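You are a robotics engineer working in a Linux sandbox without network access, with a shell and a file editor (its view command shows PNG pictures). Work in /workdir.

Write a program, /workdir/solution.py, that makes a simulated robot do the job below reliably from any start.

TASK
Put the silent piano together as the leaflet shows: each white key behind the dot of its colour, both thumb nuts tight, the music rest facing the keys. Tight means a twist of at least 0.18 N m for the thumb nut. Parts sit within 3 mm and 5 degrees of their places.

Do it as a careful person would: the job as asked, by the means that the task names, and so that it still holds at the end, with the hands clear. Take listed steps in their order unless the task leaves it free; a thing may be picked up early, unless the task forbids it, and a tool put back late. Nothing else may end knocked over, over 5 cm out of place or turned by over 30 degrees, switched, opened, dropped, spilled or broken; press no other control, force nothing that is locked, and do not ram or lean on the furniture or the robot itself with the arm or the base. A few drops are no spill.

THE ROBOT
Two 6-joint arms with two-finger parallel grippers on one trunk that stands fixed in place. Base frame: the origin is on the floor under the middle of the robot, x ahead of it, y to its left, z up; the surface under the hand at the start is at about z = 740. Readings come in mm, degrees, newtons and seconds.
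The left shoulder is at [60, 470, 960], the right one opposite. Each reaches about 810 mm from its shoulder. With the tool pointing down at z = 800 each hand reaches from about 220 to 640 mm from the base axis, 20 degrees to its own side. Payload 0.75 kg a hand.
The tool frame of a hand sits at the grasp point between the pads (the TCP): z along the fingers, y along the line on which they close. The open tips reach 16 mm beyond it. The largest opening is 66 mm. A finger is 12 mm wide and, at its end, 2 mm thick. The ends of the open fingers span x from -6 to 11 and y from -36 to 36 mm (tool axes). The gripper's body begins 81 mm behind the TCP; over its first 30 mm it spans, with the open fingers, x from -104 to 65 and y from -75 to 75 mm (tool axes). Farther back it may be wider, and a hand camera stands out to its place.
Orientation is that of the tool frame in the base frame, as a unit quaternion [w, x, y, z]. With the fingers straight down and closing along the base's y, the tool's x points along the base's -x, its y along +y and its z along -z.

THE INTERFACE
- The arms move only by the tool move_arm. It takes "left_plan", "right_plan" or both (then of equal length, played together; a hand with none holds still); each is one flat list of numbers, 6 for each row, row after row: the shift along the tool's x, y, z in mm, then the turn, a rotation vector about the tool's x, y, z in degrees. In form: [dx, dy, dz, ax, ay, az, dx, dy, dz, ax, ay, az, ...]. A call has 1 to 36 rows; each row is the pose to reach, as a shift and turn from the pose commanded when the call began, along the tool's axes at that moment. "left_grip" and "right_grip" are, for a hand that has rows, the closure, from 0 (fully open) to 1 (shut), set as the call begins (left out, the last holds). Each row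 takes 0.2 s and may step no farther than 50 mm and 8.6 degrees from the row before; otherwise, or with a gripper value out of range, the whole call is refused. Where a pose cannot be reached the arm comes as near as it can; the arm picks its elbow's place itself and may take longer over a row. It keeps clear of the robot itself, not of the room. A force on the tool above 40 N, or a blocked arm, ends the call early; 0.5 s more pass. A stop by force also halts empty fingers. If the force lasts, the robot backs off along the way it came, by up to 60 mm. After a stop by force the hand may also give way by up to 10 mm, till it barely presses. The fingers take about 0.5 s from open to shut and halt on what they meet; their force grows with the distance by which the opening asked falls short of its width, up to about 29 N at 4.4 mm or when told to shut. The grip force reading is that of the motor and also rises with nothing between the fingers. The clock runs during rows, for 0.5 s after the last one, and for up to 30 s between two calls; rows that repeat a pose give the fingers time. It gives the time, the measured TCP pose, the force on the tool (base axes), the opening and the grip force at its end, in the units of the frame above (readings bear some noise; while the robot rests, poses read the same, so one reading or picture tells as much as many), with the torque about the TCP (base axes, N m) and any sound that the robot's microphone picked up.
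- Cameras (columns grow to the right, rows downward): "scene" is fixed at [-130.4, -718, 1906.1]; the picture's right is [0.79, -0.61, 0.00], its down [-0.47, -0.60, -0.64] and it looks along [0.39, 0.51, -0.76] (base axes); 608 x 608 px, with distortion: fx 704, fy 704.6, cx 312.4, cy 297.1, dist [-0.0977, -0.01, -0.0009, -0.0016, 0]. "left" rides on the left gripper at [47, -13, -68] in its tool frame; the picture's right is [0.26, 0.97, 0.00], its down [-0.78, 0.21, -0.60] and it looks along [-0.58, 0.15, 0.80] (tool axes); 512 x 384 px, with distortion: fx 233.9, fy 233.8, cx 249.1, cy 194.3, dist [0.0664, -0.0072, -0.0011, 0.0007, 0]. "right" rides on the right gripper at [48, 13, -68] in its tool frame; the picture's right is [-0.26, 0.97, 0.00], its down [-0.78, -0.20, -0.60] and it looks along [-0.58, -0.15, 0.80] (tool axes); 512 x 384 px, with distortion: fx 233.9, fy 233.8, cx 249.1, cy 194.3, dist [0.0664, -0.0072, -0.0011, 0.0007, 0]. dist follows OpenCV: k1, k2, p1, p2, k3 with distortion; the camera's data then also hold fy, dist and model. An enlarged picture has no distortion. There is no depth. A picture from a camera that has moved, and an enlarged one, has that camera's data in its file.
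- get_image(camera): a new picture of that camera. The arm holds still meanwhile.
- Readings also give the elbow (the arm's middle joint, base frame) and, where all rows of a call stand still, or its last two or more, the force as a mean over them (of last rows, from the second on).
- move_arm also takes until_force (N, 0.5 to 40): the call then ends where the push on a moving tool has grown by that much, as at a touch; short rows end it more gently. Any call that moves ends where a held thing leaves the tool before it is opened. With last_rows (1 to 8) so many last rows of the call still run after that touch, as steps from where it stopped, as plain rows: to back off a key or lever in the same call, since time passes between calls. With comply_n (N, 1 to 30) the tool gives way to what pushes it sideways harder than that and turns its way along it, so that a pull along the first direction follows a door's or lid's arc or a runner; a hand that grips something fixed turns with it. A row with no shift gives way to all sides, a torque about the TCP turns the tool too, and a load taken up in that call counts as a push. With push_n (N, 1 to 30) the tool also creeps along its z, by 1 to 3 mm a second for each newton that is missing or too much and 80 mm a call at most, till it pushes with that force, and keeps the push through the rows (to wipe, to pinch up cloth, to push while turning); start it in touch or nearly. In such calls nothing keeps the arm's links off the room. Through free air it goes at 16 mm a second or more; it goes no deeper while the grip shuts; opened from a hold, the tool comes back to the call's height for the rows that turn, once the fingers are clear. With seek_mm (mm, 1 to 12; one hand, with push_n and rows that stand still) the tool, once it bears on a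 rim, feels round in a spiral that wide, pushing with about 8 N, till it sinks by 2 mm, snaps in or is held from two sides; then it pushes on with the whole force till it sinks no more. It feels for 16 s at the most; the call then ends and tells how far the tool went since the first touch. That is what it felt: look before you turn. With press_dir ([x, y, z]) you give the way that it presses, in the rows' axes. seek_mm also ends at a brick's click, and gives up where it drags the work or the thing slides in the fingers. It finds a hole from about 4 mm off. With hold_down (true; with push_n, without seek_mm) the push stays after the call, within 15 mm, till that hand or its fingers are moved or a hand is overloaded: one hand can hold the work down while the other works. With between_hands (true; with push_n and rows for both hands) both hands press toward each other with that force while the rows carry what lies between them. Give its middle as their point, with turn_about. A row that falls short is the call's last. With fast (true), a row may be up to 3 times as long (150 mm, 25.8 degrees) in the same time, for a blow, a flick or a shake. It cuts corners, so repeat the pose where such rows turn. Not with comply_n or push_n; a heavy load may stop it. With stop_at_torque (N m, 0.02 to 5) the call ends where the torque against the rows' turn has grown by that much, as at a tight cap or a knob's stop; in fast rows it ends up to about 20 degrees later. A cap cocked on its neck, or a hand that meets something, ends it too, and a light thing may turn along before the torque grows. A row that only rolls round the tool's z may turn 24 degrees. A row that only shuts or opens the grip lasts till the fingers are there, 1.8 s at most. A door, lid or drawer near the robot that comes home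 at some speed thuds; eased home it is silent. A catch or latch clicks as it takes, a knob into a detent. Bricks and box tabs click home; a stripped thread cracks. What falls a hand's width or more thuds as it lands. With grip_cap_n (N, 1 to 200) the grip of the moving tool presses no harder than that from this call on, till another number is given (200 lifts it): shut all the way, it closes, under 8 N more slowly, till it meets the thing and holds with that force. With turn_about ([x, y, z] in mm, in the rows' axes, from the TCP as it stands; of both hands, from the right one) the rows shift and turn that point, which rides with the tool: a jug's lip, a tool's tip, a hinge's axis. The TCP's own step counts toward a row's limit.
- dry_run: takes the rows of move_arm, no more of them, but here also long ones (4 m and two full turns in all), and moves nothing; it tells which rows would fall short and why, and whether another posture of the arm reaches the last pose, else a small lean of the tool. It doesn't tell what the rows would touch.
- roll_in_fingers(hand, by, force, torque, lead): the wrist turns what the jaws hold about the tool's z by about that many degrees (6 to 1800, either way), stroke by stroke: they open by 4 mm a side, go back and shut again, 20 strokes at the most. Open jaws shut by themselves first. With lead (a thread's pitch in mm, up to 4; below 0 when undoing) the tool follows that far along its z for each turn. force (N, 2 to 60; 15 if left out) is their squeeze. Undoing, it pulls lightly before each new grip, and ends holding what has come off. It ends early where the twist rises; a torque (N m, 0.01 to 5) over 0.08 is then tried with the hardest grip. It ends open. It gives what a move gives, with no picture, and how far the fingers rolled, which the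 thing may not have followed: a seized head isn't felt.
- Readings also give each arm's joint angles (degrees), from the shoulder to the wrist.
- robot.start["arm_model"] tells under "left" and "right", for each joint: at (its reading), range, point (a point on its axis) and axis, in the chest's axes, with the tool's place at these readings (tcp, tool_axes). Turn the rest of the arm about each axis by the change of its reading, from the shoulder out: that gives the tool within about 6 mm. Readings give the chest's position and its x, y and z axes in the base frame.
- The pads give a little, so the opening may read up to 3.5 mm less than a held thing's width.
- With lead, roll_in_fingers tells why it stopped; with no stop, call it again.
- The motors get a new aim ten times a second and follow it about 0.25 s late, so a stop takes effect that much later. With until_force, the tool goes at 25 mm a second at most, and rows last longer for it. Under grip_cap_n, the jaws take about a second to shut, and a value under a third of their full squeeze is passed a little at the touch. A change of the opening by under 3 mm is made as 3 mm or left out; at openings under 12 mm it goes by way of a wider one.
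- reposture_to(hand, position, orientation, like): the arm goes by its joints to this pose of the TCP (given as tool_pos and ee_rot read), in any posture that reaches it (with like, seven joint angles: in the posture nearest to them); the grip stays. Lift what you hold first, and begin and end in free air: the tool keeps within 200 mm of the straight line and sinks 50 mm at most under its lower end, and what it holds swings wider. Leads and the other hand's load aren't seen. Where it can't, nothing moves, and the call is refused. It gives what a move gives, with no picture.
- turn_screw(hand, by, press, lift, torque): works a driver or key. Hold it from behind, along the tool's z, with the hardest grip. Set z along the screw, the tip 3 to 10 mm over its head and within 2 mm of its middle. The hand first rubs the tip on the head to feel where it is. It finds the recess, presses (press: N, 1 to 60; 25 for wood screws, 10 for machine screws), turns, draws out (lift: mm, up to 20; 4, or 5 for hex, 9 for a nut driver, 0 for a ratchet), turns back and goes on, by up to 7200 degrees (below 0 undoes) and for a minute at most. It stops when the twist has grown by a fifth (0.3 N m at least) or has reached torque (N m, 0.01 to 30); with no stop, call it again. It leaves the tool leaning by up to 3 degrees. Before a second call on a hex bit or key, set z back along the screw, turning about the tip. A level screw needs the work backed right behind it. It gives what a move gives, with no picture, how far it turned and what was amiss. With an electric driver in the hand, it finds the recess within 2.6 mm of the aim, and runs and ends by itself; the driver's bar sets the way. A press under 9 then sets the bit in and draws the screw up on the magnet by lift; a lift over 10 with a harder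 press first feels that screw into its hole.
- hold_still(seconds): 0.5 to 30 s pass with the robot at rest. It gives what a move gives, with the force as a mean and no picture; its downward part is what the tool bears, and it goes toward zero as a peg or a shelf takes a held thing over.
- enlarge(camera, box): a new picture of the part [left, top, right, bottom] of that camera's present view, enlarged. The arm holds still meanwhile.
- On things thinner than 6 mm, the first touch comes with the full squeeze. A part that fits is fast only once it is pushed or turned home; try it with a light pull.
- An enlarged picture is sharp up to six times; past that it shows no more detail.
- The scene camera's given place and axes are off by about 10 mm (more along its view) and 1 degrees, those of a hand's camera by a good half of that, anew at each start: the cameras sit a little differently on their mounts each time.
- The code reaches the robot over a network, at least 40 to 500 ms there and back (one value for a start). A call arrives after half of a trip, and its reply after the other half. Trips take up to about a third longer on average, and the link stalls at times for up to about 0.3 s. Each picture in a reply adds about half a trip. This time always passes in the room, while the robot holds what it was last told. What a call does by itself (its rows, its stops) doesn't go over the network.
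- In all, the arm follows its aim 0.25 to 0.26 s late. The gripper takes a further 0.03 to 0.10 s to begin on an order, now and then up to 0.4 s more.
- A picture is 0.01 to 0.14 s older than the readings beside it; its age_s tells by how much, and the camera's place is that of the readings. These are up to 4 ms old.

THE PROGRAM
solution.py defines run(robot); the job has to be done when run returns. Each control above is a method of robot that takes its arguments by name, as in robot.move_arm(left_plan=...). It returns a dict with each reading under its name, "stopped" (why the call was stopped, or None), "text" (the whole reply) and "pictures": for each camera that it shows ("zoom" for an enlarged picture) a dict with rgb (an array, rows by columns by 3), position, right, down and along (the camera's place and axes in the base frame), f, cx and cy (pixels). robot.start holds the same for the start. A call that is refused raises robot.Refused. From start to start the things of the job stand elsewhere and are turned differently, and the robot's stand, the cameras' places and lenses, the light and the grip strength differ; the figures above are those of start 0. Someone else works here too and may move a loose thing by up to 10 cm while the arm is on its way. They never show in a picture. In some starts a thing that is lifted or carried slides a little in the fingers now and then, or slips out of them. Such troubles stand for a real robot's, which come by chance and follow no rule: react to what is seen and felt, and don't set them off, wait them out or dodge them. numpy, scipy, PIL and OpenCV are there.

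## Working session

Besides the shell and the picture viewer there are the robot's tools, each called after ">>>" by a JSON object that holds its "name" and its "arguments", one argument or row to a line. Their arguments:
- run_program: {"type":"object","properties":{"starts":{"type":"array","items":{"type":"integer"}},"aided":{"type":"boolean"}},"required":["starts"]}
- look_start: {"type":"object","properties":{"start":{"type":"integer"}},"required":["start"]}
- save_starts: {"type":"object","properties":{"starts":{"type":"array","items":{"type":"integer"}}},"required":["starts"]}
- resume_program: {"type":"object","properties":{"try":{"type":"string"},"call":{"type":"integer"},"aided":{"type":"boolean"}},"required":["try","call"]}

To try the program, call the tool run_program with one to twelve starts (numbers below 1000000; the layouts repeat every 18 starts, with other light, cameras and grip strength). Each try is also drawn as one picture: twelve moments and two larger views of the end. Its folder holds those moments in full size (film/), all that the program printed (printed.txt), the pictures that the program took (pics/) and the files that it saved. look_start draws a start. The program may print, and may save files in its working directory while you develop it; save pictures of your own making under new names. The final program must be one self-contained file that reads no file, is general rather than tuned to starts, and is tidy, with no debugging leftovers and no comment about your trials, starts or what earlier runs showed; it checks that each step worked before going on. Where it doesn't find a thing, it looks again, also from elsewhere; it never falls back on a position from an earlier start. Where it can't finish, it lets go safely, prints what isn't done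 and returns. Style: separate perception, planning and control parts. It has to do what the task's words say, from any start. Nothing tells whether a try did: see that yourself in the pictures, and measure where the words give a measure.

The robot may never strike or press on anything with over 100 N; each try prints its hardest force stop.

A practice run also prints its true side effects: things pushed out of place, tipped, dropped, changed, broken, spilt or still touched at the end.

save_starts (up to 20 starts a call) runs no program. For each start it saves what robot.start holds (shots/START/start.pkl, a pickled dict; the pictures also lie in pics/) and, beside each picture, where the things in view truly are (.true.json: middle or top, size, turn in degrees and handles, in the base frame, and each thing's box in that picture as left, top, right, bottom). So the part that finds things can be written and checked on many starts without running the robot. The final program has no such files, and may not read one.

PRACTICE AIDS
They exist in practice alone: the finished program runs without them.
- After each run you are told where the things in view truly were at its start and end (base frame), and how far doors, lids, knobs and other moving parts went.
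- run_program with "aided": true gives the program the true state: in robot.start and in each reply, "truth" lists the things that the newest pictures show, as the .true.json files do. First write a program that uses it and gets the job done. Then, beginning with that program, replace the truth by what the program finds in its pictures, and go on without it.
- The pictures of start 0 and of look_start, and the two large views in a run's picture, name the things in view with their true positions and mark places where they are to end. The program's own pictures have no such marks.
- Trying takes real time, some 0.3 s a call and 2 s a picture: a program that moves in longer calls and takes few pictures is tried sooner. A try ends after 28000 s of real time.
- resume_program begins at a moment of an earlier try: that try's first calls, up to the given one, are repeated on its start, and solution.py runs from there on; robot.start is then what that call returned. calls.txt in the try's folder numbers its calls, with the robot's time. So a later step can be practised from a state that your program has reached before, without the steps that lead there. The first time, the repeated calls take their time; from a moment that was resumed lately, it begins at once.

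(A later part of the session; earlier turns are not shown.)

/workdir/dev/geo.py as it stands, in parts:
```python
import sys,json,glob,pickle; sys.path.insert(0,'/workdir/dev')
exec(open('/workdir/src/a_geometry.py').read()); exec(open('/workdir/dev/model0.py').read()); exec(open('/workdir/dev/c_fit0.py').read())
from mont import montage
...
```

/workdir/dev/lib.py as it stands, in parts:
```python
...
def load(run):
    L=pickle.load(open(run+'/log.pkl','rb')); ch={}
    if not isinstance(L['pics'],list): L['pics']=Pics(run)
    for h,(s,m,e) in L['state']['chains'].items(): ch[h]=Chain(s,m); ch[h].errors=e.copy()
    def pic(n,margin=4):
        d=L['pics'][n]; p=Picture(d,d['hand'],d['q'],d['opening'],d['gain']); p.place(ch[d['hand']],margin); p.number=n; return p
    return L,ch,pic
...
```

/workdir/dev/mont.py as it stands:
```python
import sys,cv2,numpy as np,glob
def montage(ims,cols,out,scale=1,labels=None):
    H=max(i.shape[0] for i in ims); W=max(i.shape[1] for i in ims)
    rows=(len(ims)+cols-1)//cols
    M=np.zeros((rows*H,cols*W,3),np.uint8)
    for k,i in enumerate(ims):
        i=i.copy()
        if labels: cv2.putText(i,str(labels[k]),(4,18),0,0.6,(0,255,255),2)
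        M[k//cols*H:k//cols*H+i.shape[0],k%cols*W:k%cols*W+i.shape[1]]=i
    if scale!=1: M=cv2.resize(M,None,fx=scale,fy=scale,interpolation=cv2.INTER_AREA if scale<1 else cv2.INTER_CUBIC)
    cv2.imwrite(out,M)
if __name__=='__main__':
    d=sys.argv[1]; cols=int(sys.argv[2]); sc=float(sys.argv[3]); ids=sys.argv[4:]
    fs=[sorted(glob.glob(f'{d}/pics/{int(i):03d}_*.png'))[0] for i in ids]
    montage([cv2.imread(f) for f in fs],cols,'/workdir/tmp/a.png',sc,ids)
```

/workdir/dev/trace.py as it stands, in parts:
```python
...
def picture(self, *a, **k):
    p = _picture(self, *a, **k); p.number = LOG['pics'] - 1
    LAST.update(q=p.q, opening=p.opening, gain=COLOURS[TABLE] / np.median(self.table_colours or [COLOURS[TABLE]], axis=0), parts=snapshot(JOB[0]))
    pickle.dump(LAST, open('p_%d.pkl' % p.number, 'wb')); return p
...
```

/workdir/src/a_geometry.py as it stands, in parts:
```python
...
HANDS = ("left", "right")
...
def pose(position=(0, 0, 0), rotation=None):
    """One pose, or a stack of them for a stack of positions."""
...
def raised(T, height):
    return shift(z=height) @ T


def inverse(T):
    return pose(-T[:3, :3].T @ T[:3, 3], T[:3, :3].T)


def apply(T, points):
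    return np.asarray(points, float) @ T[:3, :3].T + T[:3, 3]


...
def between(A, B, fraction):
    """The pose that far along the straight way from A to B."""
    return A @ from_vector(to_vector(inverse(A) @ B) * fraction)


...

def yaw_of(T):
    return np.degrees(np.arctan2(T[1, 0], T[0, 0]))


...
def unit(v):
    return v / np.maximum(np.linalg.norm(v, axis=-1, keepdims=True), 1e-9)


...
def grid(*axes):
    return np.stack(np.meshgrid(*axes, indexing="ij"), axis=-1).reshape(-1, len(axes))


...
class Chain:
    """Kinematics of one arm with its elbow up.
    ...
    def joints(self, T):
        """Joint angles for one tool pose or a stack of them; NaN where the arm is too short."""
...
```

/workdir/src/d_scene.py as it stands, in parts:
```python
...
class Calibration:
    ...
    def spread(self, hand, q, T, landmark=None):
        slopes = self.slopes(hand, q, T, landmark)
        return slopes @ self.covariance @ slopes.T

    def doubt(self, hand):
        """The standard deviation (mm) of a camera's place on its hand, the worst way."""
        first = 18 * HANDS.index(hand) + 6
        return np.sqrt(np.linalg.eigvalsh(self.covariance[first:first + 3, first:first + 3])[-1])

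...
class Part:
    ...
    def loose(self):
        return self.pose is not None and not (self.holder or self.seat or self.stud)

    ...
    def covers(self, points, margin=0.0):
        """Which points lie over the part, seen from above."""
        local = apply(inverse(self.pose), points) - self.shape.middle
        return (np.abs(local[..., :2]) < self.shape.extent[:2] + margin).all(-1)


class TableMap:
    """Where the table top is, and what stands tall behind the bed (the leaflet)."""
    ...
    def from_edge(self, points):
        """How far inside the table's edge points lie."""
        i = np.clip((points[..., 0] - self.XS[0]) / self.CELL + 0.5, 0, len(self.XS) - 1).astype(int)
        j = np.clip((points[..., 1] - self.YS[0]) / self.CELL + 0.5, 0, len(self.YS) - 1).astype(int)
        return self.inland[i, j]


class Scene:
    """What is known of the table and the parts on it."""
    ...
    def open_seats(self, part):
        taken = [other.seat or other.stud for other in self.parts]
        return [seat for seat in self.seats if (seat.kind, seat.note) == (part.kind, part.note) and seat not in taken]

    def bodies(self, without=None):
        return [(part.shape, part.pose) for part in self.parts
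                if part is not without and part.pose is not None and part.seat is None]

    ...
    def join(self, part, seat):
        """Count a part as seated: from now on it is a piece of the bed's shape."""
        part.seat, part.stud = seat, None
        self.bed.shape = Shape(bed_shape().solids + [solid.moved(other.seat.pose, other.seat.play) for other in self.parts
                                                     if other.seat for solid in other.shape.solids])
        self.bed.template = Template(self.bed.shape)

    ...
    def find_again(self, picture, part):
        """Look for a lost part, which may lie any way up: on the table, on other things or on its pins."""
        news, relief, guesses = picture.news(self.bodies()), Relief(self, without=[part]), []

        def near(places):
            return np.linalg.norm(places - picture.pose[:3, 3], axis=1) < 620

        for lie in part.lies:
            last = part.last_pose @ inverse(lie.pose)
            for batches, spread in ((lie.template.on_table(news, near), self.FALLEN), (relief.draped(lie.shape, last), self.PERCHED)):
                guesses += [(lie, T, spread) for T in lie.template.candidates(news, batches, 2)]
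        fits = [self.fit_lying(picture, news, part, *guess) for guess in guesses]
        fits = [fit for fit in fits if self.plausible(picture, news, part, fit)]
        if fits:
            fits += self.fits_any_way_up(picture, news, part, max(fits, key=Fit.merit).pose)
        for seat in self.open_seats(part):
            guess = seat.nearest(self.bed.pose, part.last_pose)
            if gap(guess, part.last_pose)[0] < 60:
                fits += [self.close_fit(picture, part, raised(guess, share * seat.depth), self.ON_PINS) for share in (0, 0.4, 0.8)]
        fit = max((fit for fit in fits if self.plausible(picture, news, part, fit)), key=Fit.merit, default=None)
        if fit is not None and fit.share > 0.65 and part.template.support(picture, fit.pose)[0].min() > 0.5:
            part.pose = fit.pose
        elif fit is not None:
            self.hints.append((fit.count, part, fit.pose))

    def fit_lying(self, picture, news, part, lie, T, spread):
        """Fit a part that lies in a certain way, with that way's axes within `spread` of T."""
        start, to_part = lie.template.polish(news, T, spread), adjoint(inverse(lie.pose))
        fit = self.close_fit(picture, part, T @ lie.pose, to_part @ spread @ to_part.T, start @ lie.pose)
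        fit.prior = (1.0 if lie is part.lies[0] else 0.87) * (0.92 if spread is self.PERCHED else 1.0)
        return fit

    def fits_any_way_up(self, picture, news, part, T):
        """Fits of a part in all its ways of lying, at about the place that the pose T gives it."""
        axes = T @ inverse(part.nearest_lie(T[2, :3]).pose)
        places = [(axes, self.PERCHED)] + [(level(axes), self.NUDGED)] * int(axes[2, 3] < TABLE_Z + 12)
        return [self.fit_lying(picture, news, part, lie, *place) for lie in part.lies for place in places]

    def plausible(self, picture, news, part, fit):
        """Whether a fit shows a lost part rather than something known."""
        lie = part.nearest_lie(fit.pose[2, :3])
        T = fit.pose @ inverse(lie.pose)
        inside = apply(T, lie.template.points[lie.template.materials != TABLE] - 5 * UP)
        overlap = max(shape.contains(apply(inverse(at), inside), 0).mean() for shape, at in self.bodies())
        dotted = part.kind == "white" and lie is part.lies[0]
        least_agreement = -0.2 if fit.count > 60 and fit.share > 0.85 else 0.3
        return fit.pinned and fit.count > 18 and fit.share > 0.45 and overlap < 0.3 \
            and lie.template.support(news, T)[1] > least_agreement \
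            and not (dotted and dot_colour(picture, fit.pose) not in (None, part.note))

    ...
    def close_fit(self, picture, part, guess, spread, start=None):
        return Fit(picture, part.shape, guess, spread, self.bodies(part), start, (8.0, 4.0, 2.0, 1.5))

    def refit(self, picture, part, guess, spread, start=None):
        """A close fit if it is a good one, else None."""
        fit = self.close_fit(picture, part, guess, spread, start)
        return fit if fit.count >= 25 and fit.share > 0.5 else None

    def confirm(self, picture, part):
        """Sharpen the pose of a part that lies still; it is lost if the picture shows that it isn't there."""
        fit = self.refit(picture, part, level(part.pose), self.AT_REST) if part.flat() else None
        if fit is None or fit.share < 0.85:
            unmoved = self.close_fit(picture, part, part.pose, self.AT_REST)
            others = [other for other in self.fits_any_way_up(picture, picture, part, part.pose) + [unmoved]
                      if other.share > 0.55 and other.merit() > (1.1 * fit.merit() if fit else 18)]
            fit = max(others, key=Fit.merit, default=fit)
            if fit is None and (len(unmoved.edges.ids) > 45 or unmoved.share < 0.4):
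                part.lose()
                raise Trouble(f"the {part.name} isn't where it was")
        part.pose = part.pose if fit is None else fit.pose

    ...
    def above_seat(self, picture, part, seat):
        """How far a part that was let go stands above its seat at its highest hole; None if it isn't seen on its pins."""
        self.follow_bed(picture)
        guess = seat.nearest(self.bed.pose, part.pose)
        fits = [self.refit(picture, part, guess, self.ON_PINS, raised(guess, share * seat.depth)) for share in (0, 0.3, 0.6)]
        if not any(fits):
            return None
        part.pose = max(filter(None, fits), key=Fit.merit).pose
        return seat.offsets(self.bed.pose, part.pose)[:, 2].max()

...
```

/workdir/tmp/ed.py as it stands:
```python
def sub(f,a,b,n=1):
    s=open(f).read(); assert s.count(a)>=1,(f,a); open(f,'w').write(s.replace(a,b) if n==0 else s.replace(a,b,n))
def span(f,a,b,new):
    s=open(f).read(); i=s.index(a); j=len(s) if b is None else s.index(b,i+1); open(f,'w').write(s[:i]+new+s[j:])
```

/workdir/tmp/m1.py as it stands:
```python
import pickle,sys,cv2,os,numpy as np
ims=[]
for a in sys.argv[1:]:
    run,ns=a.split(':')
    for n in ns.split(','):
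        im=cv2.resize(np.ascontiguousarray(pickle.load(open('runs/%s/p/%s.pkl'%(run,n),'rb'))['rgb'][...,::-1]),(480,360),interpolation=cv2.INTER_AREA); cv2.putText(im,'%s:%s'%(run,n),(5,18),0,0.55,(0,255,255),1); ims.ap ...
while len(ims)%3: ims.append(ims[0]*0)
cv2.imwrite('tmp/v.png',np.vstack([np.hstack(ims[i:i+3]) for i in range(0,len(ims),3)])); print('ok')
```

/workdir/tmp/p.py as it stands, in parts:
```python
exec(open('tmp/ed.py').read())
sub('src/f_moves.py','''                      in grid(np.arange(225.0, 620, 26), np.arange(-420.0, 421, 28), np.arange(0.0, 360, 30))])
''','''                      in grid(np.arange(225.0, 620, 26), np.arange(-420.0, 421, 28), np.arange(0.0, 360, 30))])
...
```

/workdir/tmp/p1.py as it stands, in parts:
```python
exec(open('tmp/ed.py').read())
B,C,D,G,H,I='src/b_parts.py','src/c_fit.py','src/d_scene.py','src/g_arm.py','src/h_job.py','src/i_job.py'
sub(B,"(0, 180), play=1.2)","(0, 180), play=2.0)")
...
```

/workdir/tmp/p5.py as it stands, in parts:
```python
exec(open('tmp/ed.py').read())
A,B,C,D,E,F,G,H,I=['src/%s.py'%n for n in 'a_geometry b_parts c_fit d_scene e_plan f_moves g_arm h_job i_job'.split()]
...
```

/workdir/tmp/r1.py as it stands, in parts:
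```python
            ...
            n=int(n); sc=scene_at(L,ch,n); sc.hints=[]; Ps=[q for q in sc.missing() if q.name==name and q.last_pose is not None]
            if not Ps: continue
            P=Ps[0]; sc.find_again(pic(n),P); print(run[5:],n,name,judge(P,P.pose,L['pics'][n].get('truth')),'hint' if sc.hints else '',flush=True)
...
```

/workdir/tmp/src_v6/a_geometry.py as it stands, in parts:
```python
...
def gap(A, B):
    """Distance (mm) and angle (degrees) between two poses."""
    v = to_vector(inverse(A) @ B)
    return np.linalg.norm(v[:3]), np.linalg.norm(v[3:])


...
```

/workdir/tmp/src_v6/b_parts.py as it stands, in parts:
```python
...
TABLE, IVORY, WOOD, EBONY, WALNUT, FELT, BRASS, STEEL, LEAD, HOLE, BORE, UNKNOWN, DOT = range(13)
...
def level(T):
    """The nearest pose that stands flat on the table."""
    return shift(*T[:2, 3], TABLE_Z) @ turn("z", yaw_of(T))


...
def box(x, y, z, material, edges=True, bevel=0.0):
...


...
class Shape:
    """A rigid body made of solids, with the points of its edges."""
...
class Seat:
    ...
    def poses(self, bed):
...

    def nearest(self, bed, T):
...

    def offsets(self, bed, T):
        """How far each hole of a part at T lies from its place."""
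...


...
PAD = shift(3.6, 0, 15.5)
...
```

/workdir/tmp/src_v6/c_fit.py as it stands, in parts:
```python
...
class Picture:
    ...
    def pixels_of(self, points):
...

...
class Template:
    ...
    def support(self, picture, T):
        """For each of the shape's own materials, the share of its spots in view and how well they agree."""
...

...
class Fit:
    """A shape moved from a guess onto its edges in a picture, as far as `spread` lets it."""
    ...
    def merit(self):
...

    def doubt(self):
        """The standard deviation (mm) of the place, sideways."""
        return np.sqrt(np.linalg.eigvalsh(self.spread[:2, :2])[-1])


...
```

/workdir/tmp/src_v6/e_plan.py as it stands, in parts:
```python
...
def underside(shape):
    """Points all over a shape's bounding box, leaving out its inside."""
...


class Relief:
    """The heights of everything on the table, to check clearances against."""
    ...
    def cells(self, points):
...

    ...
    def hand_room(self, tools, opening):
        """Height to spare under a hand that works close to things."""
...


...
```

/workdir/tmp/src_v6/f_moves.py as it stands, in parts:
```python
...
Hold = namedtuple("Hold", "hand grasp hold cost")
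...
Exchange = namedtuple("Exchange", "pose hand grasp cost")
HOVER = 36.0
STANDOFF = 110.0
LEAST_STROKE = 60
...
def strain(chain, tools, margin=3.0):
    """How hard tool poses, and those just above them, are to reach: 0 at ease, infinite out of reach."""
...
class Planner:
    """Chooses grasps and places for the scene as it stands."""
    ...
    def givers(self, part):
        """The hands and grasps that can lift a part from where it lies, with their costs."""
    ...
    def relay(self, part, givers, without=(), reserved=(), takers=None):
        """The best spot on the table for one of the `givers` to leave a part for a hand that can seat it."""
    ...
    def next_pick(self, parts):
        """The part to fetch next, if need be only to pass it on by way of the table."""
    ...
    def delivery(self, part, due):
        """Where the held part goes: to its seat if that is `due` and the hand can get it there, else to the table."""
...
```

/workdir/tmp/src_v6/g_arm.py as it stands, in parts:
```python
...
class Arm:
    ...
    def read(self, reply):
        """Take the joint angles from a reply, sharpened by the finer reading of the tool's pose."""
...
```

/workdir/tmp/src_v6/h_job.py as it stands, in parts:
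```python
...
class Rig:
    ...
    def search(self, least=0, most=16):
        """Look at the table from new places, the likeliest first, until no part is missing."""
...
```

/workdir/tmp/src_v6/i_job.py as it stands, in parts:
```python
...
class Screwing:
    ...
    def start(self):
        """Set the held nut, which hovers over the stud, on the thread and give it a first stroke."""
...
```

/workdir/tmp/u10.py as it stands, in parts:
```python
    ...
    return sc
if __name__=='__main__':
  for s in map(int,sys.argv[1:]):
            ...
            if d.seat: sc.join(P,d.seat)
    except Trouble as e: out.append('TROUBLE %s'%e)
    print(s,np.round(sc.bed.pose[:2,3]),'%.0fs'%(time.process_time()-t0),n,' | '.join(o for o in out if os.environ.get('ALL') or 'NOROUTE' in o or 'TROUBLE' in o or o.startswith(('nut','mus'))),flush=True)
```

```bash
cd /workdir; python3 - <<'E'
exec(open('tmp/ed.py').read())
f='src/d_scene.py'
span(f,'''        fits = [fit for fit in fits if self.plausible(picture, news, part, fit)]
''','''    def fit_lying(''','''        fits = [fit for fit in fits if self.plausible(picture, news, part, fit)]
        if fits:
            fits += self.fits_any_way_up(picture, news, part, max(fits, key=Fit.credit).pose)
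        fits += self.fits_on_pins(picture, part, part.last_pose)
        fit = max((fit for fit in fits if self.plausible(picture, news, part, fit)), key=Fit.credit, default=None)
        if fit is not None and fit.share > 0.65 and part.template.support(picture, fit.pose)[0].min() > 0.5:
            part.pose = fit.pose
        elif fit is not None:
            self.hints.append((fit.count, part, fit.pose))

    def fits_on_pins(self, picture, part, T):
        """Fits of a part on the pins of the seats near T. Few edges show there, so a clean fit counts for more."""
        guesses = [(seat, seat.nearest(self.bed.pose, T)) for seat in self.open_seats(part)]
        fits = [self.close_fit(picture, part, raised(guess, share * seat.depth), self.ON_PINS)
                for seat, guess in guesses if gap(guess, T)[0] < 60 for share in (0, 0.4, 0.8)]
        for fit in fits:
            fit.prior = 2.6 if fit.share > 0.8 else 1.0
        return fits

''')
sub(f,'''for shape, at in self.bodies())
        dotted''','''for shape, at in self.bodies())
        ends = part.shape.middle + part.shape.extent * np.array([(0, -1, 0), (0, 1, 0)])
        double = any(np.abs(picture.pixels_of(apply(other.pose, ends)) - picture.pixels_of(apply(fit.pose, ends))).max() < 9
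                     for other in self.parts if other.loose() and other.kind == part.kind)
        dotted''')
sub(f,'''fit.share > 0.45 and overlap < 0.3 \\''','''fit.share > 0.45 and overlap < 0.3 and not double \\''')
sub(f,'''            others = [other for other in self.fits_any_way_up(picture, picture, part, part.pose) + [unmoved]
                      if other.share > 0.55 and other.merit() > (1.1 * fit.merit() if fit else 18)]
            fit = max(others, key=Fit.merit, default=fit)
''','''            others = [unmoved, *self.fits_any_way_up(picture, picture, part, part.pose), *self.fits_on_pins(picture, part, part.pose)]
            fit = max((other for other in others if other.share > 0.55 and other.merit() > (1.1 * fit.merit() if fit else 18)),
                      key=Fit.credit, default=fit)
''')
sub('src/c_fit.py','''    def doubt(self):
        """The standard deviation (mm) of the place, sideways."""
        return np.sqrt(np.linalg.eigvalsh(self.spread[:2, :2])[-1])
''','''    def credit(self):
        """The merit for choosing among different ways of lying, which show different numbers of edges."""
        return self.merit() * self.share ** 2
''')
E
grep -n "doubt()" src/*.py dev/trace.py; sed -i 's/if not Ps: continue/if not Ps or sc.bed.pose is None: continue/' tmp/r1.py; for k in c15 c16 f15 f16; do cp tmp/$k.txt tmp/$k.old; done
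(python3 tmp/r1.py c runs/015_start* > tmp/c15.txt; python3 tmp/r1.py f runs/015_start* > tmp/f15.txt) & (python3 tmp/r1.py c runs/016_start* > tmp/c16.txt; python3 tmp/r1.py f runs/016_start* > tmp/f16.txt); wait; for k in c15 c16 f15 f16; do diff tmp/$k.old tmp/$k.txt | grep '^[<>]'; done
```

```text
< 015_start5 18 key rail ok  dz 0 lean 1/0 -> ok  dz 0 lean 1/0
> 015_start5 18 key rail ok  dz 0 lean 1/0 -> ok  dz -0 lean 0/0
< 016_start0 123 black key BAD dz 12 lean 6/0 -> BAD dz 7 lean 170/0
< 016_start0 124 black key BAD dz 7 lean 170/0 -> BAD dz 6 lean 170/0
< 016_start0 125 black key BAD dz 6 lean 170/0 -> BAD dz 3 lean 170/0
> 016_start0 123 black key BAD dz 12 lean 6/0 -> ok  dz 2 lean 0/0
> 016_start0 124 black key BAD dz 7 lean 170/0 -> ok  dz 1 lean 0/0
> 016_start0 125 black key BAD dz 6 lean 170/0 -> ok  dz 3 lean 1/0
< 016_start16 103 black key BAD dz 12 lean 169/0 -> BAD dz 16 lean 7/0
> 016_start16 103 black key BAD dz 12 lean 169/0 -> BAD dz 11 lean 169/0
< 016_start16 105 black key BAD dz 10 lean 165/0 -> BAD dz 11 lean 165/0
> 016_start16 105 black key BAD dz 10 lean 165/0 -> BAD dz 7 lean 166/0
< 016_start8 112 black key BAD dz 8 lean 0/0 -> ok  dz 5 lean 1/0
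< 016_start8 116 black key BAD dz 6 lean 87/0 -> ok  dz 3 lean 2/0
> 016_start8 112 black key BAD dz 8 lean 0/0 -> BAD dz -5 lean 177/0
> 016_start8 116 black key BAD dz 6 lean 87/0 -> ok  dz -1 lean 0/0
< 015_start0 6 black key ok  dz -0 lean 87/90 
> 015_start0 6 black key ok  dz 0 lean 90/90 
< 015_start1 4 black key BAD dz 17 lean 16/0 
> 015_start1 4 black key BAD dz 15 lean 166/0 
< 015_start1 16 music rest none hint
> 015_start1 16 music rest BAD dz -25 lean 107/68 
< 015_start4 4 black key BAD dz 22 lean 6/0 
> 015_start4 4 black key ok  dz 0 lean 90/90 
< 015_start7 5 black key none hint
> 015_start7 5 black key ok  dz 0 lean 90/90 
< 015_start7 11 black key none 
> 015_start7 11 black key none 
< 016_start0 97 black key ok  dz -0 lean 0/0 
> 016_start0 97 black key ok  dz 0 lean 1/0 
< 016_start0 122 black key BAD dz 11 lean 8/0 
> 016_start0 122 black key ok  dz -1 lean 0/0 
< 016_start16 37 orange key BAD dz 12 lean 3/0 
> 016_start16 37 orange key none hint
< 016_start16 100 black key BAD dz 17 lean 8/0 
< 016_start16 108 black key BAD dz 21 lean 7/0 
> 016_start16 100 black key none hint
> 016_start16 108 black key none hint
< 016_start6 44 teal key ok  dz 1 lean 5/0 
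< 016_start8 48 orange key ok  dz 0 lean 0/0 
> 016_start6 44 teal key ok  dz 1 lean 0/0 
> 016_start8 48 orange key ok  dz 0 lean 1/0 
> 016_start9 181 music rest none 
> 016_start9 182 music rest ok  dz 1 lean 0/0 
```

```bash
cd /workdir; awk -F'[][ ]' '$2>=322 && $2<=372' runs/016_start8/notes.txt | grep -v "grip \|ease" | cut -c1-210 | head -40; python3 tmp/m1.py 016_start8:109,110,111,112,113,116; python3 - <<'E'
exec(open('/workdir/dev/lib.py').read())
L,ch,pic=load('runs/016_start8')
prev=None
for n in L['pics'].ids[105:122]:
    t=L['pics'][n]['truth']; c=[(x['centre'],x['yaw'],x.get('tilt')) for x in t if 'black' in x['name']]
    if c!=prev and prev: print(n,[x for x in c if not prev or x not in prev])
    prev=c
E
```

```text
[323 641]   above_seat pic 107 None [-1.29  0.59  8.18 -1.03  0.58  8.66] 856/0.85 22/1.00 22/1.00 22/1.00
[325 645]   above_seat pic 108 None [-0.97  0.79  8.3  -0.78  0.79  8.8 ] 1195/0.91 22/0.96 22/0.96 22/0.96
[325 645] TROUBLE in step the black key isn't on its pins
[326 645]   above_seat pic 109 None [-1.09  0.95  8.34 -0.91  0.94  8.86] 1232/0.92 22/0.96 22/0.96 22/0.96
[328 648]   above_seat pic 110 None [-1.25  0.79  8.37 -1.04  0.79  8.84] 1232/0.92 22/1.00 22/1.00 22/1.00
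[330 653]   above_seat pic 111 None [-0.86  0.75  7.91 -0.62  0.74  8.42] 857/0.86 22/1.00 23/1.00 22/1.00
[330 653] TROUBLE in step the black key isn't on its pins
[330 653] FETCH black key right 0,-62,15/18 yaw90 rescue[0. 0. 1.] cost 0.0 at [ 481.02 -140.94] 
[333 662]   confirm black key pic 112 [ 1.34 -2.63 -3.38 -0.49  0.69 -0.01] 21/0.22 48/0.87 16/0.14 46/0.96 12/0.10
[337 668]   hold pic 113 [-0. -0.  0. -0.  0. -0.] 0/0.00 0/0.00 0/0.00 0/0.00 0/0.00 0/0.00 0/0.00 0/0.00 0/0.00
[337 668] SET DOWN black key [ 485. -280.]
[338 672] move_arm stopped in row 5 (right hand): the held thing left the tool; the commanded pose is now the measured one ['stopped in row 5 (right hand): the held thing left the tool; the commanded pose is no
[338 672] TROUBLE in set_down the right arm was stopped in row 5 (right hand): the held thing left the tool; the commanded pose is now the measured one
[343 678]   find_again black key pic 114 None 0/0.00 0/0.00 52/0.51 24/0.13 0/0.00 0/0.00 5/0.29 1/0.01 0/0.00 0/0.00 60/0.44 48/0.15 0/0.00 0/0.00 28/0.46 28/0.15 54/0.59 35/0.39 54/0.47 32/0.55
[343 678] look right pic 114 doubt 0.44 missing ['black']
[345 690]   find_again black key pic 115 (array([ 467., -146.,  782.]), array([-1.  , -0.01,  0.06])) 0/0.00 0/0.00 40/0.48 22/0.15 0/0.00 0/0.00 19/0.28 11/0.17 0/0.00 0/0.00 60/0.44 48/0.22 0/0.00 0/0.00 19/0
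[345 690] look right pic 115 doubt 0.44 missing []
[345 690] FETCH black key right 1,-62,13/18 yaw108 rescue[-1.  0. -0.] cost 0.7 at [ 467.43 -146.48] 
[347 698]   confirm black key pic 116 [ 15.49  -0.08   6.45   1.45 -88.56  -0.26] 69/0.68 79/1.00 20/0.21 34/0.72 82/0.54
[347 698] TROUBLE in fetch the black key has moved
[349 700]   above_seat pic 117 2.5969372911175697 [-0.28 -0.05  2.6  -0.22 -0.05  2.56] 441/0.77 0/0.00 32/0.82 32/0.82
[354 706]   above_seat pic 118 0.9500013264862712 [-0.25 -0.12  0.54 -0.16 -0.12  0.95] 401/0.82 57/0.61 57/0.61 50/0.15
[354 706] FETCH black key right 0,22,10/-12 yaw-90 cost 1.6 at [ 507.71 -488.83] 
[357 716]   confirm black key pic 119 [-0.32  0.23 -0.18 -0.08 -0.01 -0.26] 113/0.91
[362 723]   hold pic 120 [-0.36  0.93 -0.3   0.45 -0.08 -0.3 ] 76/0.78 74/0.79 73/0.78 74/0.79 66/0.73 60/0.46 74/0.79 73/0.78 70/0.74
[362 723] INSERT black key [-44.79  20.    23.5 ] lift 7.9 q [ 48.  56.  52. -13.  64.  49.]
[364 730]   hold pic 121 [-0.08  0.16 -0.22 -0.01 -0.03 -0.01] 59/0.77 51/0.72 59/0.78 61/0.80 39/0.15 40/0.23 61/0.80 37/0.22 22/0.30
[364 730]   offsets [-0.83 -1.61 37.37 -1.2  -1.62 37.36]
[366 733]   hold pic 122 [ 0.03  0.02 -0.02 -0.03 -0.01  0.02] 363/0.90 51/0.76 51/0.76 51/0.77 51/0.77 51/0.77 52/0.78 51/0.77 21/0.15 16/0.31
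[366 733]   offsets [ 0.63  0.57 22.27  0.54  0.57 22.16]
[368 736]   hold pic 123 [ 0.02 -0.05  0.08 -0.24  0.01  0.07] 313/0.86 40/0.80 42/0.74 42/0.72 44/0.77 44/0.77 42/0.70 44/0.79 42/0.75 7/0.15
[368 736]   lowered [-0.09  0.63  9.93  0.04  0.63  9.82]
[371 739]   above_seat pic 124 0.6873010905868568 [ 0.08 -0.02  0.69  0.05 -0.02  0.41] 429/0.96 16/1.00 27/1.00 16/1.00
[371 739] FETCH black key right 0,38,11/-25 yaw-90 cost 2.2 at [ 549.78 -573.3 ] 
ok
113 [([488.0, -121.0, 777.0], -91.0, 0), ([489.0, -94.0, 777.0], -91.0, 0), ([488.0, -148.0, 784.0], -91.0, 4)]
114 [([483.0, -126.0, 777.0], -90.0, 0), ([483.0, -99.0, 777.0], -91.0, 0), ([482.0, -153.0, 777.0], -91.0, 0)]
120 [([520.0, -490.0, 764.0], -89.0, 0)]
121 [([481.0, -57.0, 815.0], -90.0, 0)]
```

View /workdir/tmp/v.png

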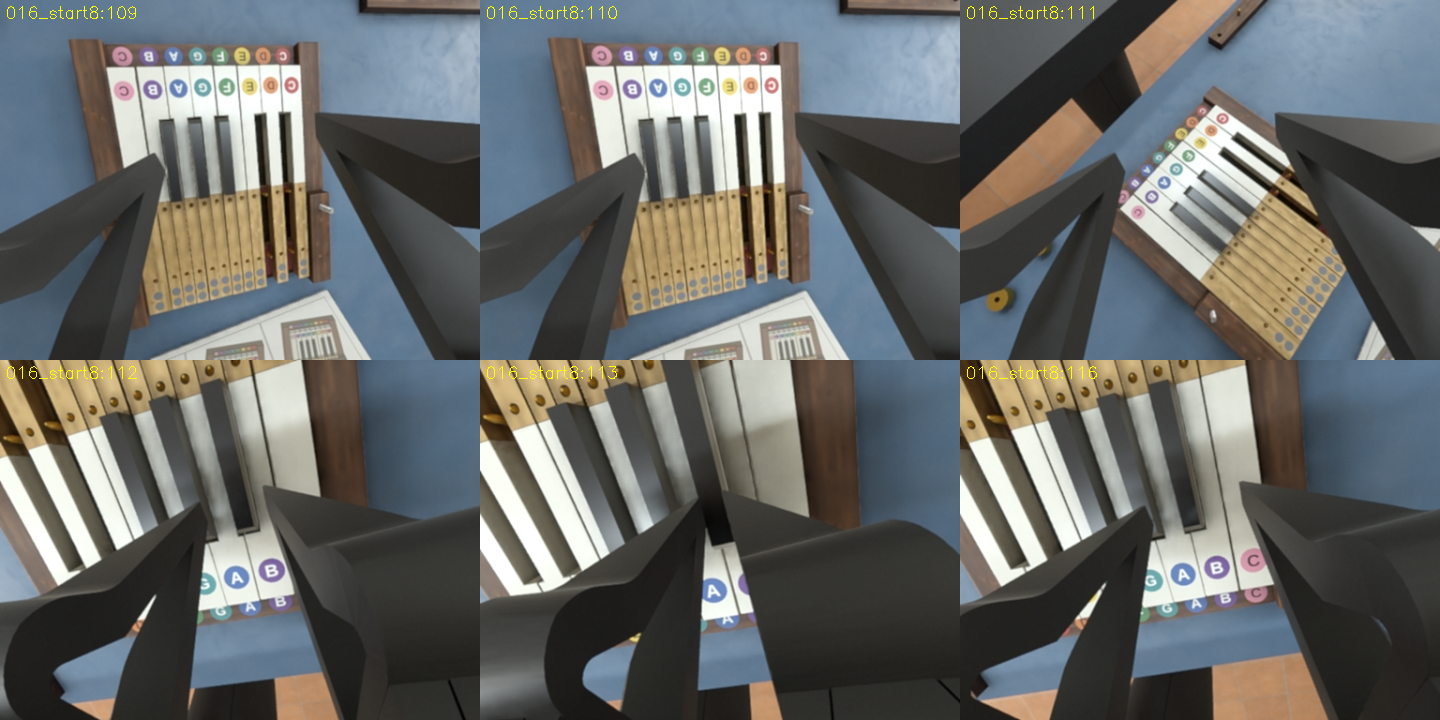

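```bash
cd /workdir; python3 - <<'E'
exec(open('tmp/ed.py').read())
f='src/d_scene.py'
span(f,'''        fits = [self.refit(picture, part, guess, self.ON_PINS, raised''','''        return seat.offsets(self.bed.pose, part.pose)[:, 2].max()''','''        fits = [self.close_fit(picture, part, guess, self.ON_PINS, raised(guess, share * seat.depth)) for share in (0, 0.3, 0.6)]
        fits = [fit for fit in fits if fit.count >= 14 and fit.share > (0.5 if fit.count >= 25 else 0.85)]
        if not fits:
            return None
        part.pose = max(fits, key=Fit.merit).pose
''')
E
python3 - <<'E'
import re,glob
for f in sorted(glob.glob('/workdir/runs/016*/notes.txt')):
    t=open(f).read(); out=[]
    for m in re.finditer(r'\[(\d+) (\d+)\] (FETCH thumb nut (\w+) \S+ \S+ cost \S+ at \[([^\]]*)\] ?(relay)?|INSERT thumb nut \[ *(-?\d+)[^\n]*q \[([^\]]*)\]|SCREW start stroke (\S+) end (\S+) tilt (\d+)|FETCH music|TROUBLE in (\w+))',t):
        if m[4]: out.append('\n   %s F%s%s%s'%(m[2],m[4][0],[round(float(v)) for v in m[5].split()],'*' if m[6] else ''))
        elif m[7]: out.append('stud%s q2=%s'%(m[7],m[8].split()[2]))
        elif m[9]: out.append('stroke %s tilt %s'%(m[9],m[11]))
        elif m[12] and out: out.append('!'+m[12][:5])
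        elif m[3]=='FETCH music' and out: out.append('| rest at %s'%m[2]); break
    print(f[18:-10],re.search(r"\('key', \[([^\]]*)\]",t)[1],' '.join(out)[:600])
E
```

```text
start0 435.0, 54.0 
   1217 Fl[227, -22] stud-109 q2=77. !sweep 
   1436 Fr[234, -125] stud109 q2=42. !inser stud109 q2=43. !inser stud109 q2=48. !inser 
   1574 Fr[224, -123] stud109 q2=54. !inser !step !step !step !step !step !step !step !step | rest at 1751
start10 402.0, -89.0 
   655 Fr[244, -294] stud109 q2=87. !sweep !inser !step !step !sweep 
   914 Fr[245, -360]* 
   933 Fl[250, 83] stud-109 q2=36. !inser !step !step !step !step !step !step !step !step | rest at 1157
start12 499.0, -48.0 
   731 Fr[319, -221] stud109 q2=37. !inser !sweep 
   938 Fr[332, -292]* 
   956 Fl[305, -54] stud-109 q2=41. !sweep | rest at 1293
start13 443.0, -95.0 
   834 Fr[346, -267] stud109 q2=76. !sweep 
   991 Fr[345, -386] stud-109 q2=43. !inser !sweep | rest at 1382
start14 424.0, -98.0 
   652 Fr[316, -278] stud109 q2=81. !sweep 
   853 Fr[274, -376] stud-109 q2=44. !inser !sweep | rest at 1240
start15 454.0, -91.0 
   775 Fr[306, -258] stud109 q2=75. !sweep !inser !sweep 
   985 Fr[271, -346]* 
   1003 Fl[278, -85] stud-109 q2=39. !ease stud-109 q2=39. !inser stud-109 q2=40. !inser 
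   1067 Fl[488, 81] stud-109 q2=39. !inser !step !step !step !sweep | rest at 1456
start16 515.0, -163.0 
   941 Fr[353, -336] stud109 q2=63. !sweep 
   1131 Fr[355, -441] stud-109 q2=44. !inser !step !step !step !step !step !step !step !step | rest at 1388
start17 530.0, -61.0 
   957 Fr[335, -167] stud109 q2=46. !inser !step !step !step !step !ease
start3 364.0, -45.0 
   675 Fr[269, -234] stud109 q2=87. !step !step !step !step !step !step !step !step !step | rest at 850
start6 366.0, 44.0 
   703 Fr[262, -226] stud-109 q2=86. !sweep 
   869 Fr[315, -227]* 
   883 Fl[277, -140]* !fetch 
   901 Fl[276, -139]* !fetch 
   912 Fl[276, -140]* !fetch 
   922 Fr[276, -140]* 
   941 Fr[278, -140] stud109 q2=43. | rest at 1380
start8 461.0, -91.0 
   840 Fr[286, -285] stud109 q2=78. !sweep 
   1020 Fr[296, -358] stud-109 q2=41. !sweep | rest at 1413
start9 530.0, -147.0 
   1041 Fr[330, -327] stud109 q2=53. !sweep 
   1268 Fr[349, -380] stud-109 q2=52. !inser stud-109 q2=52. !inser stud-109 q2=52. !inser 
   1366 Fr[510, -367] stud-109 q2=45. !inser stud-109 q2=44. !sight !look_ !look_ !look_ !look_ 
   1465 Fr[384, -247] stud-109 q2=106. !sweep | rest at 1665
```

```bash
cd /workdir; python3 - <<'E'
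exec(open('tmp/ed.py').read())
f='src/f_moves.py'
sub(f,'''HOVER = 36.0
''','''Slide = namedtuple("Slide", "goal hand grasp cost")
HOVER = 36.0
''')
s=open(f).read()
s+='''

class SlidePlanner(Planner):
    """Plans how the bed is slid over the table by its rail: within easy reach for the nuts, and back again."""

    MOVES = grid(np.arange(-180.0, 1, 15), np.arange(-330.0, 331, 15), [0])
    CENTRE = np.array([0.0, 10.0])
    EASY_ELBOW, AT_HOME = 60.0, 22.0

    def __init__(self, scene):
        super().__init__(scene)
        self.start = level(scene.bed.pose)
        self.rail = next(part for part in scene.parts if part.kind == "rail")
        self.loose = [part for part in scene.parts if part.loose() and part is not scene.bed]
        self.fixed = Relief(scene, without=[scene.bed, *self.loose])

    def around_bed(self, margin):
        low, high = self.scene.bed.shape.low, self.scene.bed.shape.high
        return Shape([box((low[0] - margin, high[0] + margin), (low[1] - margin, high[1] + margin), (0, high[2]), UNKNOWN, False)])

    def in_the_way(self, goal):
        """The loose parts that the bed would meet; None if it would meet anything else or leave the table."""
        rim = underside(self.around_bed(8))
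        points = np.concatenate([apply(T, rim[rim[:, 2] < 1]) for T in stations(self.start, goal, 15)])
        points = points[~self.scene.bed.covers(points, 10)]
        if (self.fixed.near[self.fixed.cells(points)] > 1).any() or (self.scene.table.from_edge(points) < -20).any():
            return None
        return [part for part in self.loose if part.covers(points, 8).any()]

    def handle(self, goal):
        """The hold on the rail that is within reach all the way and twists the bed the least."""
        push = unit((inverse(self.start) @ goal)[:2, 3])
        slides = [Slide(goal, None, None, np.inf)]
        for hand, grasp in product(HANDS, [grasp for grasp in self.rail.grasps if grasp.exact]):
            hold = self.rail.seat.pose @ grasp.hold
            tools, lever = np.stack([self.start, goal]) @ hold, apply(hold @ PAD, (0, 0, 0))[:2] - self.CENTRE
            cost = strain(self.chains[hand], tools).max() + abs(grasp.tilt - 10) / 50 + self.rail.failures[hand, grasp] \\
                + abs(lever[0] * push[1] - lever[1] * push[0]) / 40 - lever @ push / 400
            if cost < slides[-1].cost and np.ptp(self.chains[hand].joints(tools), axis=0).max() < 90 \\
                    and min(self.relief.hand_room(tools[0], grasp.opening), self.fixed.hand_room(tools[1], grasp.opening)) > 1:
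                slides.append(Slide(goal, hand, grasp, cost))
        return slides[-1]

    def clear_way(self, part, goal, hand):
        """How a loose part can be laid aside, out of the bed's way."""
        upright = [Hold(hand, grasp, grasp.hold, 0.0) for grasp in part.grasps if grasp.tilt == 0]
        reserved = [(self.around_bed(24), T) for T in stations(self.start, goal, 40)]
        return self.relay(part, self.givers(part), reserved=reserved, takers=upright if part.kind == "nut" else None)

    def best(self, goals, costs, worst):
        """The slide to the cheapest goal or, before that, the pick that clears its way; None if none costs under `worst`."""
        best, costs = None, costs + np.linalg.norm(goals[:, :3, 3] - self.start[:3, 3], axis=1) / 120
        for index in np.argsort(costs)[:60]:
            blockers = self.in_the_way(goals[index]) if costs[index] < worst - 0.2 else None
            cost = np.inf if blockers is None else costs[index] + sum(1.0 + part.relays for part in blockers)
            slide = self.handle(goals[index]) if cost < worst - 0.2 else None
            if slide and cost + slide.cost / 2 < worst - 0.2:
                plan = self.clear_way(blockers[0], slide.goal, slide.hand) if blockers else slide
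                best, worst = (plan, cost + slide.cost / 2) if plan.hand else (best, worst)
        return best

    def toward_hands(self, nuts):
        """What brings the open studs near enough for an upright hand; None if one of them is that near."""
        fetching = {hand: min((giver.cost + giver.grasp.cost for nut in nuts for giver in self.givers(nut) if giver.hand == hand),
                              default=np.inf) for hand in HANDS}
        goals = pose(np.vstack([np.zeros(3), self.MOVES])) @ self.start
        tools = np.stack([goals @ seat.pose @ nuts[0].grasps[0].hold for seat in self.scene.open_seats(nuts[0])])
        costs = np.min([fetching[hand] + (np.maximum(self.EASY_ELBOW - np.nan_to_num(self.chains[hand].joints(tools)[..., 2]), 0) / 8) ** 2
                        for hand in HANDS], axis=0)
        if costs[:, 0].min() < 0.9:
            return None
        costs = np.minimum(costs, 9.0).sum(0)
        usable = [index for index in np.nonzero(costs < costs[0] - 1)[0] if self.in_the_way(goals[index]) is not None]
        return self.best(goals[usable], costs[usable], costs[0] + 1)

    def homeward(self, home):
        """What brings the bed back to where it stood, or just short of that; None if it is there."""
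        distance, angle = gap(self.start, home)
        if distance < 1.7 * self.AT_HOME and angle < 15:
            return None
        offsets = grid((-self.AT_HOME, -self.AT_HOME / 2), (-self.AT_HOME / 2, 0, self.AT_HOME / 2), [0])
        return self.best(pose(offsets) @ home, np.abs(offsets[:, 1]) / 50, np.inf)
'''
open(f,'w').write(s)
sub('src/a_geometry.py','''def yaw_of(T):''','''def stations(A, B, spacing):
    """Poses along the straight way from A to B, at most `spacing` mm apart; the last is B."""
    return [between(A, B, fraction) for fraction in np.linspace(0, 1, int(gap(A, B)[0] / spacing) + 2)[1:]]


def yaw_of(T):''')
E
cat > tmp/b1.py <<'E'
exec(open('/workdir/dev/lib.py').read())
def cached(f):
    S=pickle.load(open(f,'rb')); ch={}
    for h,(s,m,e) in S['chains'].items(): ch[h]=Chain(s,m); ch[h].errors=e.copy()
    sc=Scene(ch)
    for p,r in zip(sc.parts,S['parts']): p.pose=p.last_pose=r[1]
    t=sc.table=TableMap.__new__(TableMap); t.inland,t.heights=S['table']
    for p in sc.parts:
        if p.kind in('white','black','rail'): p.seat=sc.open_seats(p)[0]
    sc.join(p0:=sc.parts[1],p0.seat); return sc
def draw(sc,poses,name):
    R=Relief(sc,without=[sc.bed]); im=cv2.cvtColor(np.uint8(np.where(R.near>1,90+np.minimum(R.near,160),0)),cv2.COLOR_GRAY2BGR); im[...,0]=np.maximum(im[...,0],np.uint8(cv2.resize(sc.table.inland,R.SIZE[::-1])>0)*90)
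    for k,T in enumerate(poses):
        c=apply(T,[(-122,-140,0),(122,-140,0),(122,140,0),(-122,140,0)])[:,:2]-R.ORIGIN; cv2.polylines(im,[c[:,::-1].astype(np.int32)],True,[(0,255,0),(0,255,255),(0,0,255),(255,0,255)][k%4],3)
    im=cv2.resize(im[::-1,::-1][180:,400:1500],(385,252),interpolation=cv2.INTER_AREA); cv2.putText(im,name,(4,14),0,0.5,(255,255,255),1); return im
if __name__=='__main__':
  ims=[]
  for k,f in list(enumerate(sorted(glob.glob('cache/*.pkl'))))[int(sys.argv[1]):int(sys.argv[2])]:
    sc=cached(f); home=sc.bed.pose; out=[]; t0=time.process_time(); poses=[home]; im0=copy(sc); P0=[p.pose for p in sc.parts]
    try:
      for kind in ('nut','rest'):
        for _ in range(8):
            parts=[p for p in sc.parts if p.kind==kind and p.seat is None]
            if not parts: break
            if any(p.pose is None for p in parts): out.append('missing'); break
            sp=SlidePlanner(sc); plan=sp.toward_hands(parts) if kind=='nut' else sp.homeward(home)
            if isinstance(plan,Slide):
                q=sc.chains[plan.hand].joints(np.stack([sc.bed.pose,plan.goal])@sp.rail.seat.pose@plan.grasp.hold)
                out.append('SLIDE%s %s x%.0f/%d e%d-%d c%.1f'%((plan.goal-sc.bed.pose)[:2,3].round().astype(int),plan.hand[0],(plan.grasp.hold@PAD)[0,3],plan.grasp.tilt,*q[:,2],plan.cost)); sc.bed.pose=plan.goal; poses.append(plan.goal); continue
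            pk=plan or Planner(sc).next_pick(parts); P=pk.part
            if pk.spot is not None: out.append('%s %s->%s'%('clear' if plan else 'relay',P.pose[:2,3].round().astype(int),pk.spot[:2,3].round().astype(int))); P.pose=pk.spot; P.relays+=1; continue
            g=pk.grasp; P.holder,P.grasp,P.in_hand=pk.hand,g,inverse(g.hold); d=Planner(sc).delivery(P,True); P.holder=None
            out.append('%s %s t%d e%d'%(kind,pk.hand[0],g.tilt,sc.chains[pk.hand].joints(d.pose@g.hold)[2])); sc.join(P,d.seat)
    except Trouble as e: out.append('TROUBLE %s'%e)
    print(k,home[:2,3].round().astype(int),round(yaw_of(home)),'%.0fs'%(time.process_time()-t0),' | '.join(out),flush=True)
    s2=cached(f); cv2.imwrite('tmp/b_%d.png'%k,draw(s2,poses,str(k)))
E
python3 tmp/b1.py 0 9 > tmp/b1a.txt 2>&1 & python3 tmp/b1.py 9 18 > tmp/b1b.txt 2>&1; wait; cat tmp/b1a.txt tmp/b1b.txt; python3 -c "
import cv2,numpy as np
I=[cv2.imread('tmp/b_%d.png'%k) for k in range(18)]; I+=[I[0]*0]*2; cv2.imwrite('tmp/v.png',np.vstack([np.hstack(I[i:i+4]) for i in range(0,20,4)]))"
```

```text
0 [364 -45] -86 2s nut r t0 e86 | TROUBLE no hand can get the thumb nut to its place
1 [435  54] -84 2s nut l t0 e76 | SLIDE[-45 -30] l x-20/12 e66-71 c0.2 | nut r t0 e60 | SLIDE[23 30] l x-40/12 e77-78 c-0.0 | rest r t42 e47
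2 [ 530 -147] -86 2s nut r t0 e52 | SLIDE[-90 -75] r x-20/30 e50-92 c0.7 | nut r t0 e59 | SLIDE[68 75] r x-40/22 e88-51 c0.3 | rest r t30 e54
3 [454 -91] -91 2s nut r t0 e74 | SLIDE[-75 -75] r x-40/12 e48-89 c0.3 | nut r t0 e59 | SLIDE[53 75] r x-40/12 e89-57 c0.0 | rest r t15 e63
4 [ 524 -158] -90 3s nut r t0 e63 | SLIDE[-90 -60] r x-20/12 e46-89 c0.4 | nut r t0 e60 | SLIDE[68 60] r x-20/12 e89-56 c0.1 | rest r t15 e53
5 [424 -98] -85 2s nut r t0 e81 | SLIDE[-45 -60] r x-40/12 e62-88 c0.2 | nut r t0 e60 | SLIDE[23 60] r x-60/12 e84-63 c-0.0 | rest r t15 e72
6 [461 -91] -91 2s nut r t0 e72 | SLIDE[-90 -75] r x-20/12 e52-95 c0.3 | nut r t0 e61 | SLIDE[68 75] r x-40/12 e91-54 c-0.1 | rest r t15 e60
7 [ 508 -147] -86 2s nut r t0 e60 | SLIDE[-75 -75] r x-20/22 e53-91 c0.5 | nut r t0 e61 | SLIDE[53 75] r x-40/12 e84-50 c-0.1 | rest r t15 e51
8 [499 -48] -84 7s clear [ 332 -292]->[ 433 -420] | clear [ 319 -221]->[ 511 -392] | SLIDE[ -75 -165] r x40/30 e49-98 c1.7 | nut r t0 e61 | nut r t0 e94 | SLIDE[ 53 165] r x0/30 e95-50 c1.2 | rest r t42 e51
9 [530 -61] -89 10s clear [ 356 -271]->[ 485 -392] | clear [ 335 -167]->[ 433 -420] | SLIDE[-120 -135] r x20/38 e47-105 c2.0 | nut r t0 e100 | nut r t0 e59 | SLIDE[ 98 135] r x0/38 e103-52 c1.3 | rest r t42 e47
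10 [488   5] -89 12s clear [ 318 -165]->[ 433 -392] | clear [ 319 -212]->[ 485 -392] | clear [ 330 -344]->[ 355 -420] | SLIDE[ -75 -195] r x80/22 e52-104 c1.6 | nut r t0 e99 | nut r t0 e57 | SLIDE[ 53 195] r x20/30 e102-52 c1.4 | rest r t42 e49
11 [ 515 -163] -86 2s nut r t0 e62 | SLIDE[-75 -60] r x-20/12 e48-86 c0.3 | nut r t0 e60 | SLIDE[53 60] r x-40/12 e83-53 c0.1 | rest r t15 e54
12 [366  44] 84 3s nut r t0 e85 | clear [ 315 -227]->[ 329 -280] | SLIDE[ -15 -135] r x-80/12 e91-121 c0.6 | nut r t0 e57 | SLIDE[  4 135] l x80/12 e79-109 c0.5 | rest r t15 e70
13 [402 -89] -89 2s nut r t0 e87 | SLIDE[-45 -60] r x-40/12 e65-90 c0.2 | nut r t0 e60 | SLIDE[23 60] r x-80/12 e82-59 c-0.2 | rest r t15 e76
14 [537  53] -87 15s clear [ 331 -119]->[511 224] | clear [351 -60]->[459 224] | clear [511 224]->[537 392] | clear [459 224]->[485 392] | SLIDE[-120  150] l x-20/38 e48-106 c1.9 | nut l t0 e101 | nut l t0 e58 | SLIDE[  98 -150] l x0/38 e104-53 c1.4 | relay [ 399 -276]->[ 381 -112] | rest l t42 e48
15 [361 -63] -90 2s nut r t0 e92 | SLIDE[-15 -75] r x-80/12 e56-82 c0.7 | nut r t0 e58 | SLIDE[ 4 75] r x-80/12 e82-59 c0.5 | rest r t15 e78
16 [443 -95] -86 2s nut r t0 e75 | SLIDE[ -30 -105] r x-80/22 e52-86 c0.6 | nut r t0 e61 | SLIDE[  8 105] r x-80/12 e80-47 c0.5 | rest r t15 e65
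17 [501 -90] -93 3s nut r t0 e59 | SLIDE[ -75 -105] r x-40/30 e50-94 c0.8 | nut r t-8 e55 | SLIDE[ 53 105] r x-60/30 e91-53 c0.4 | rest r t30 e61
```

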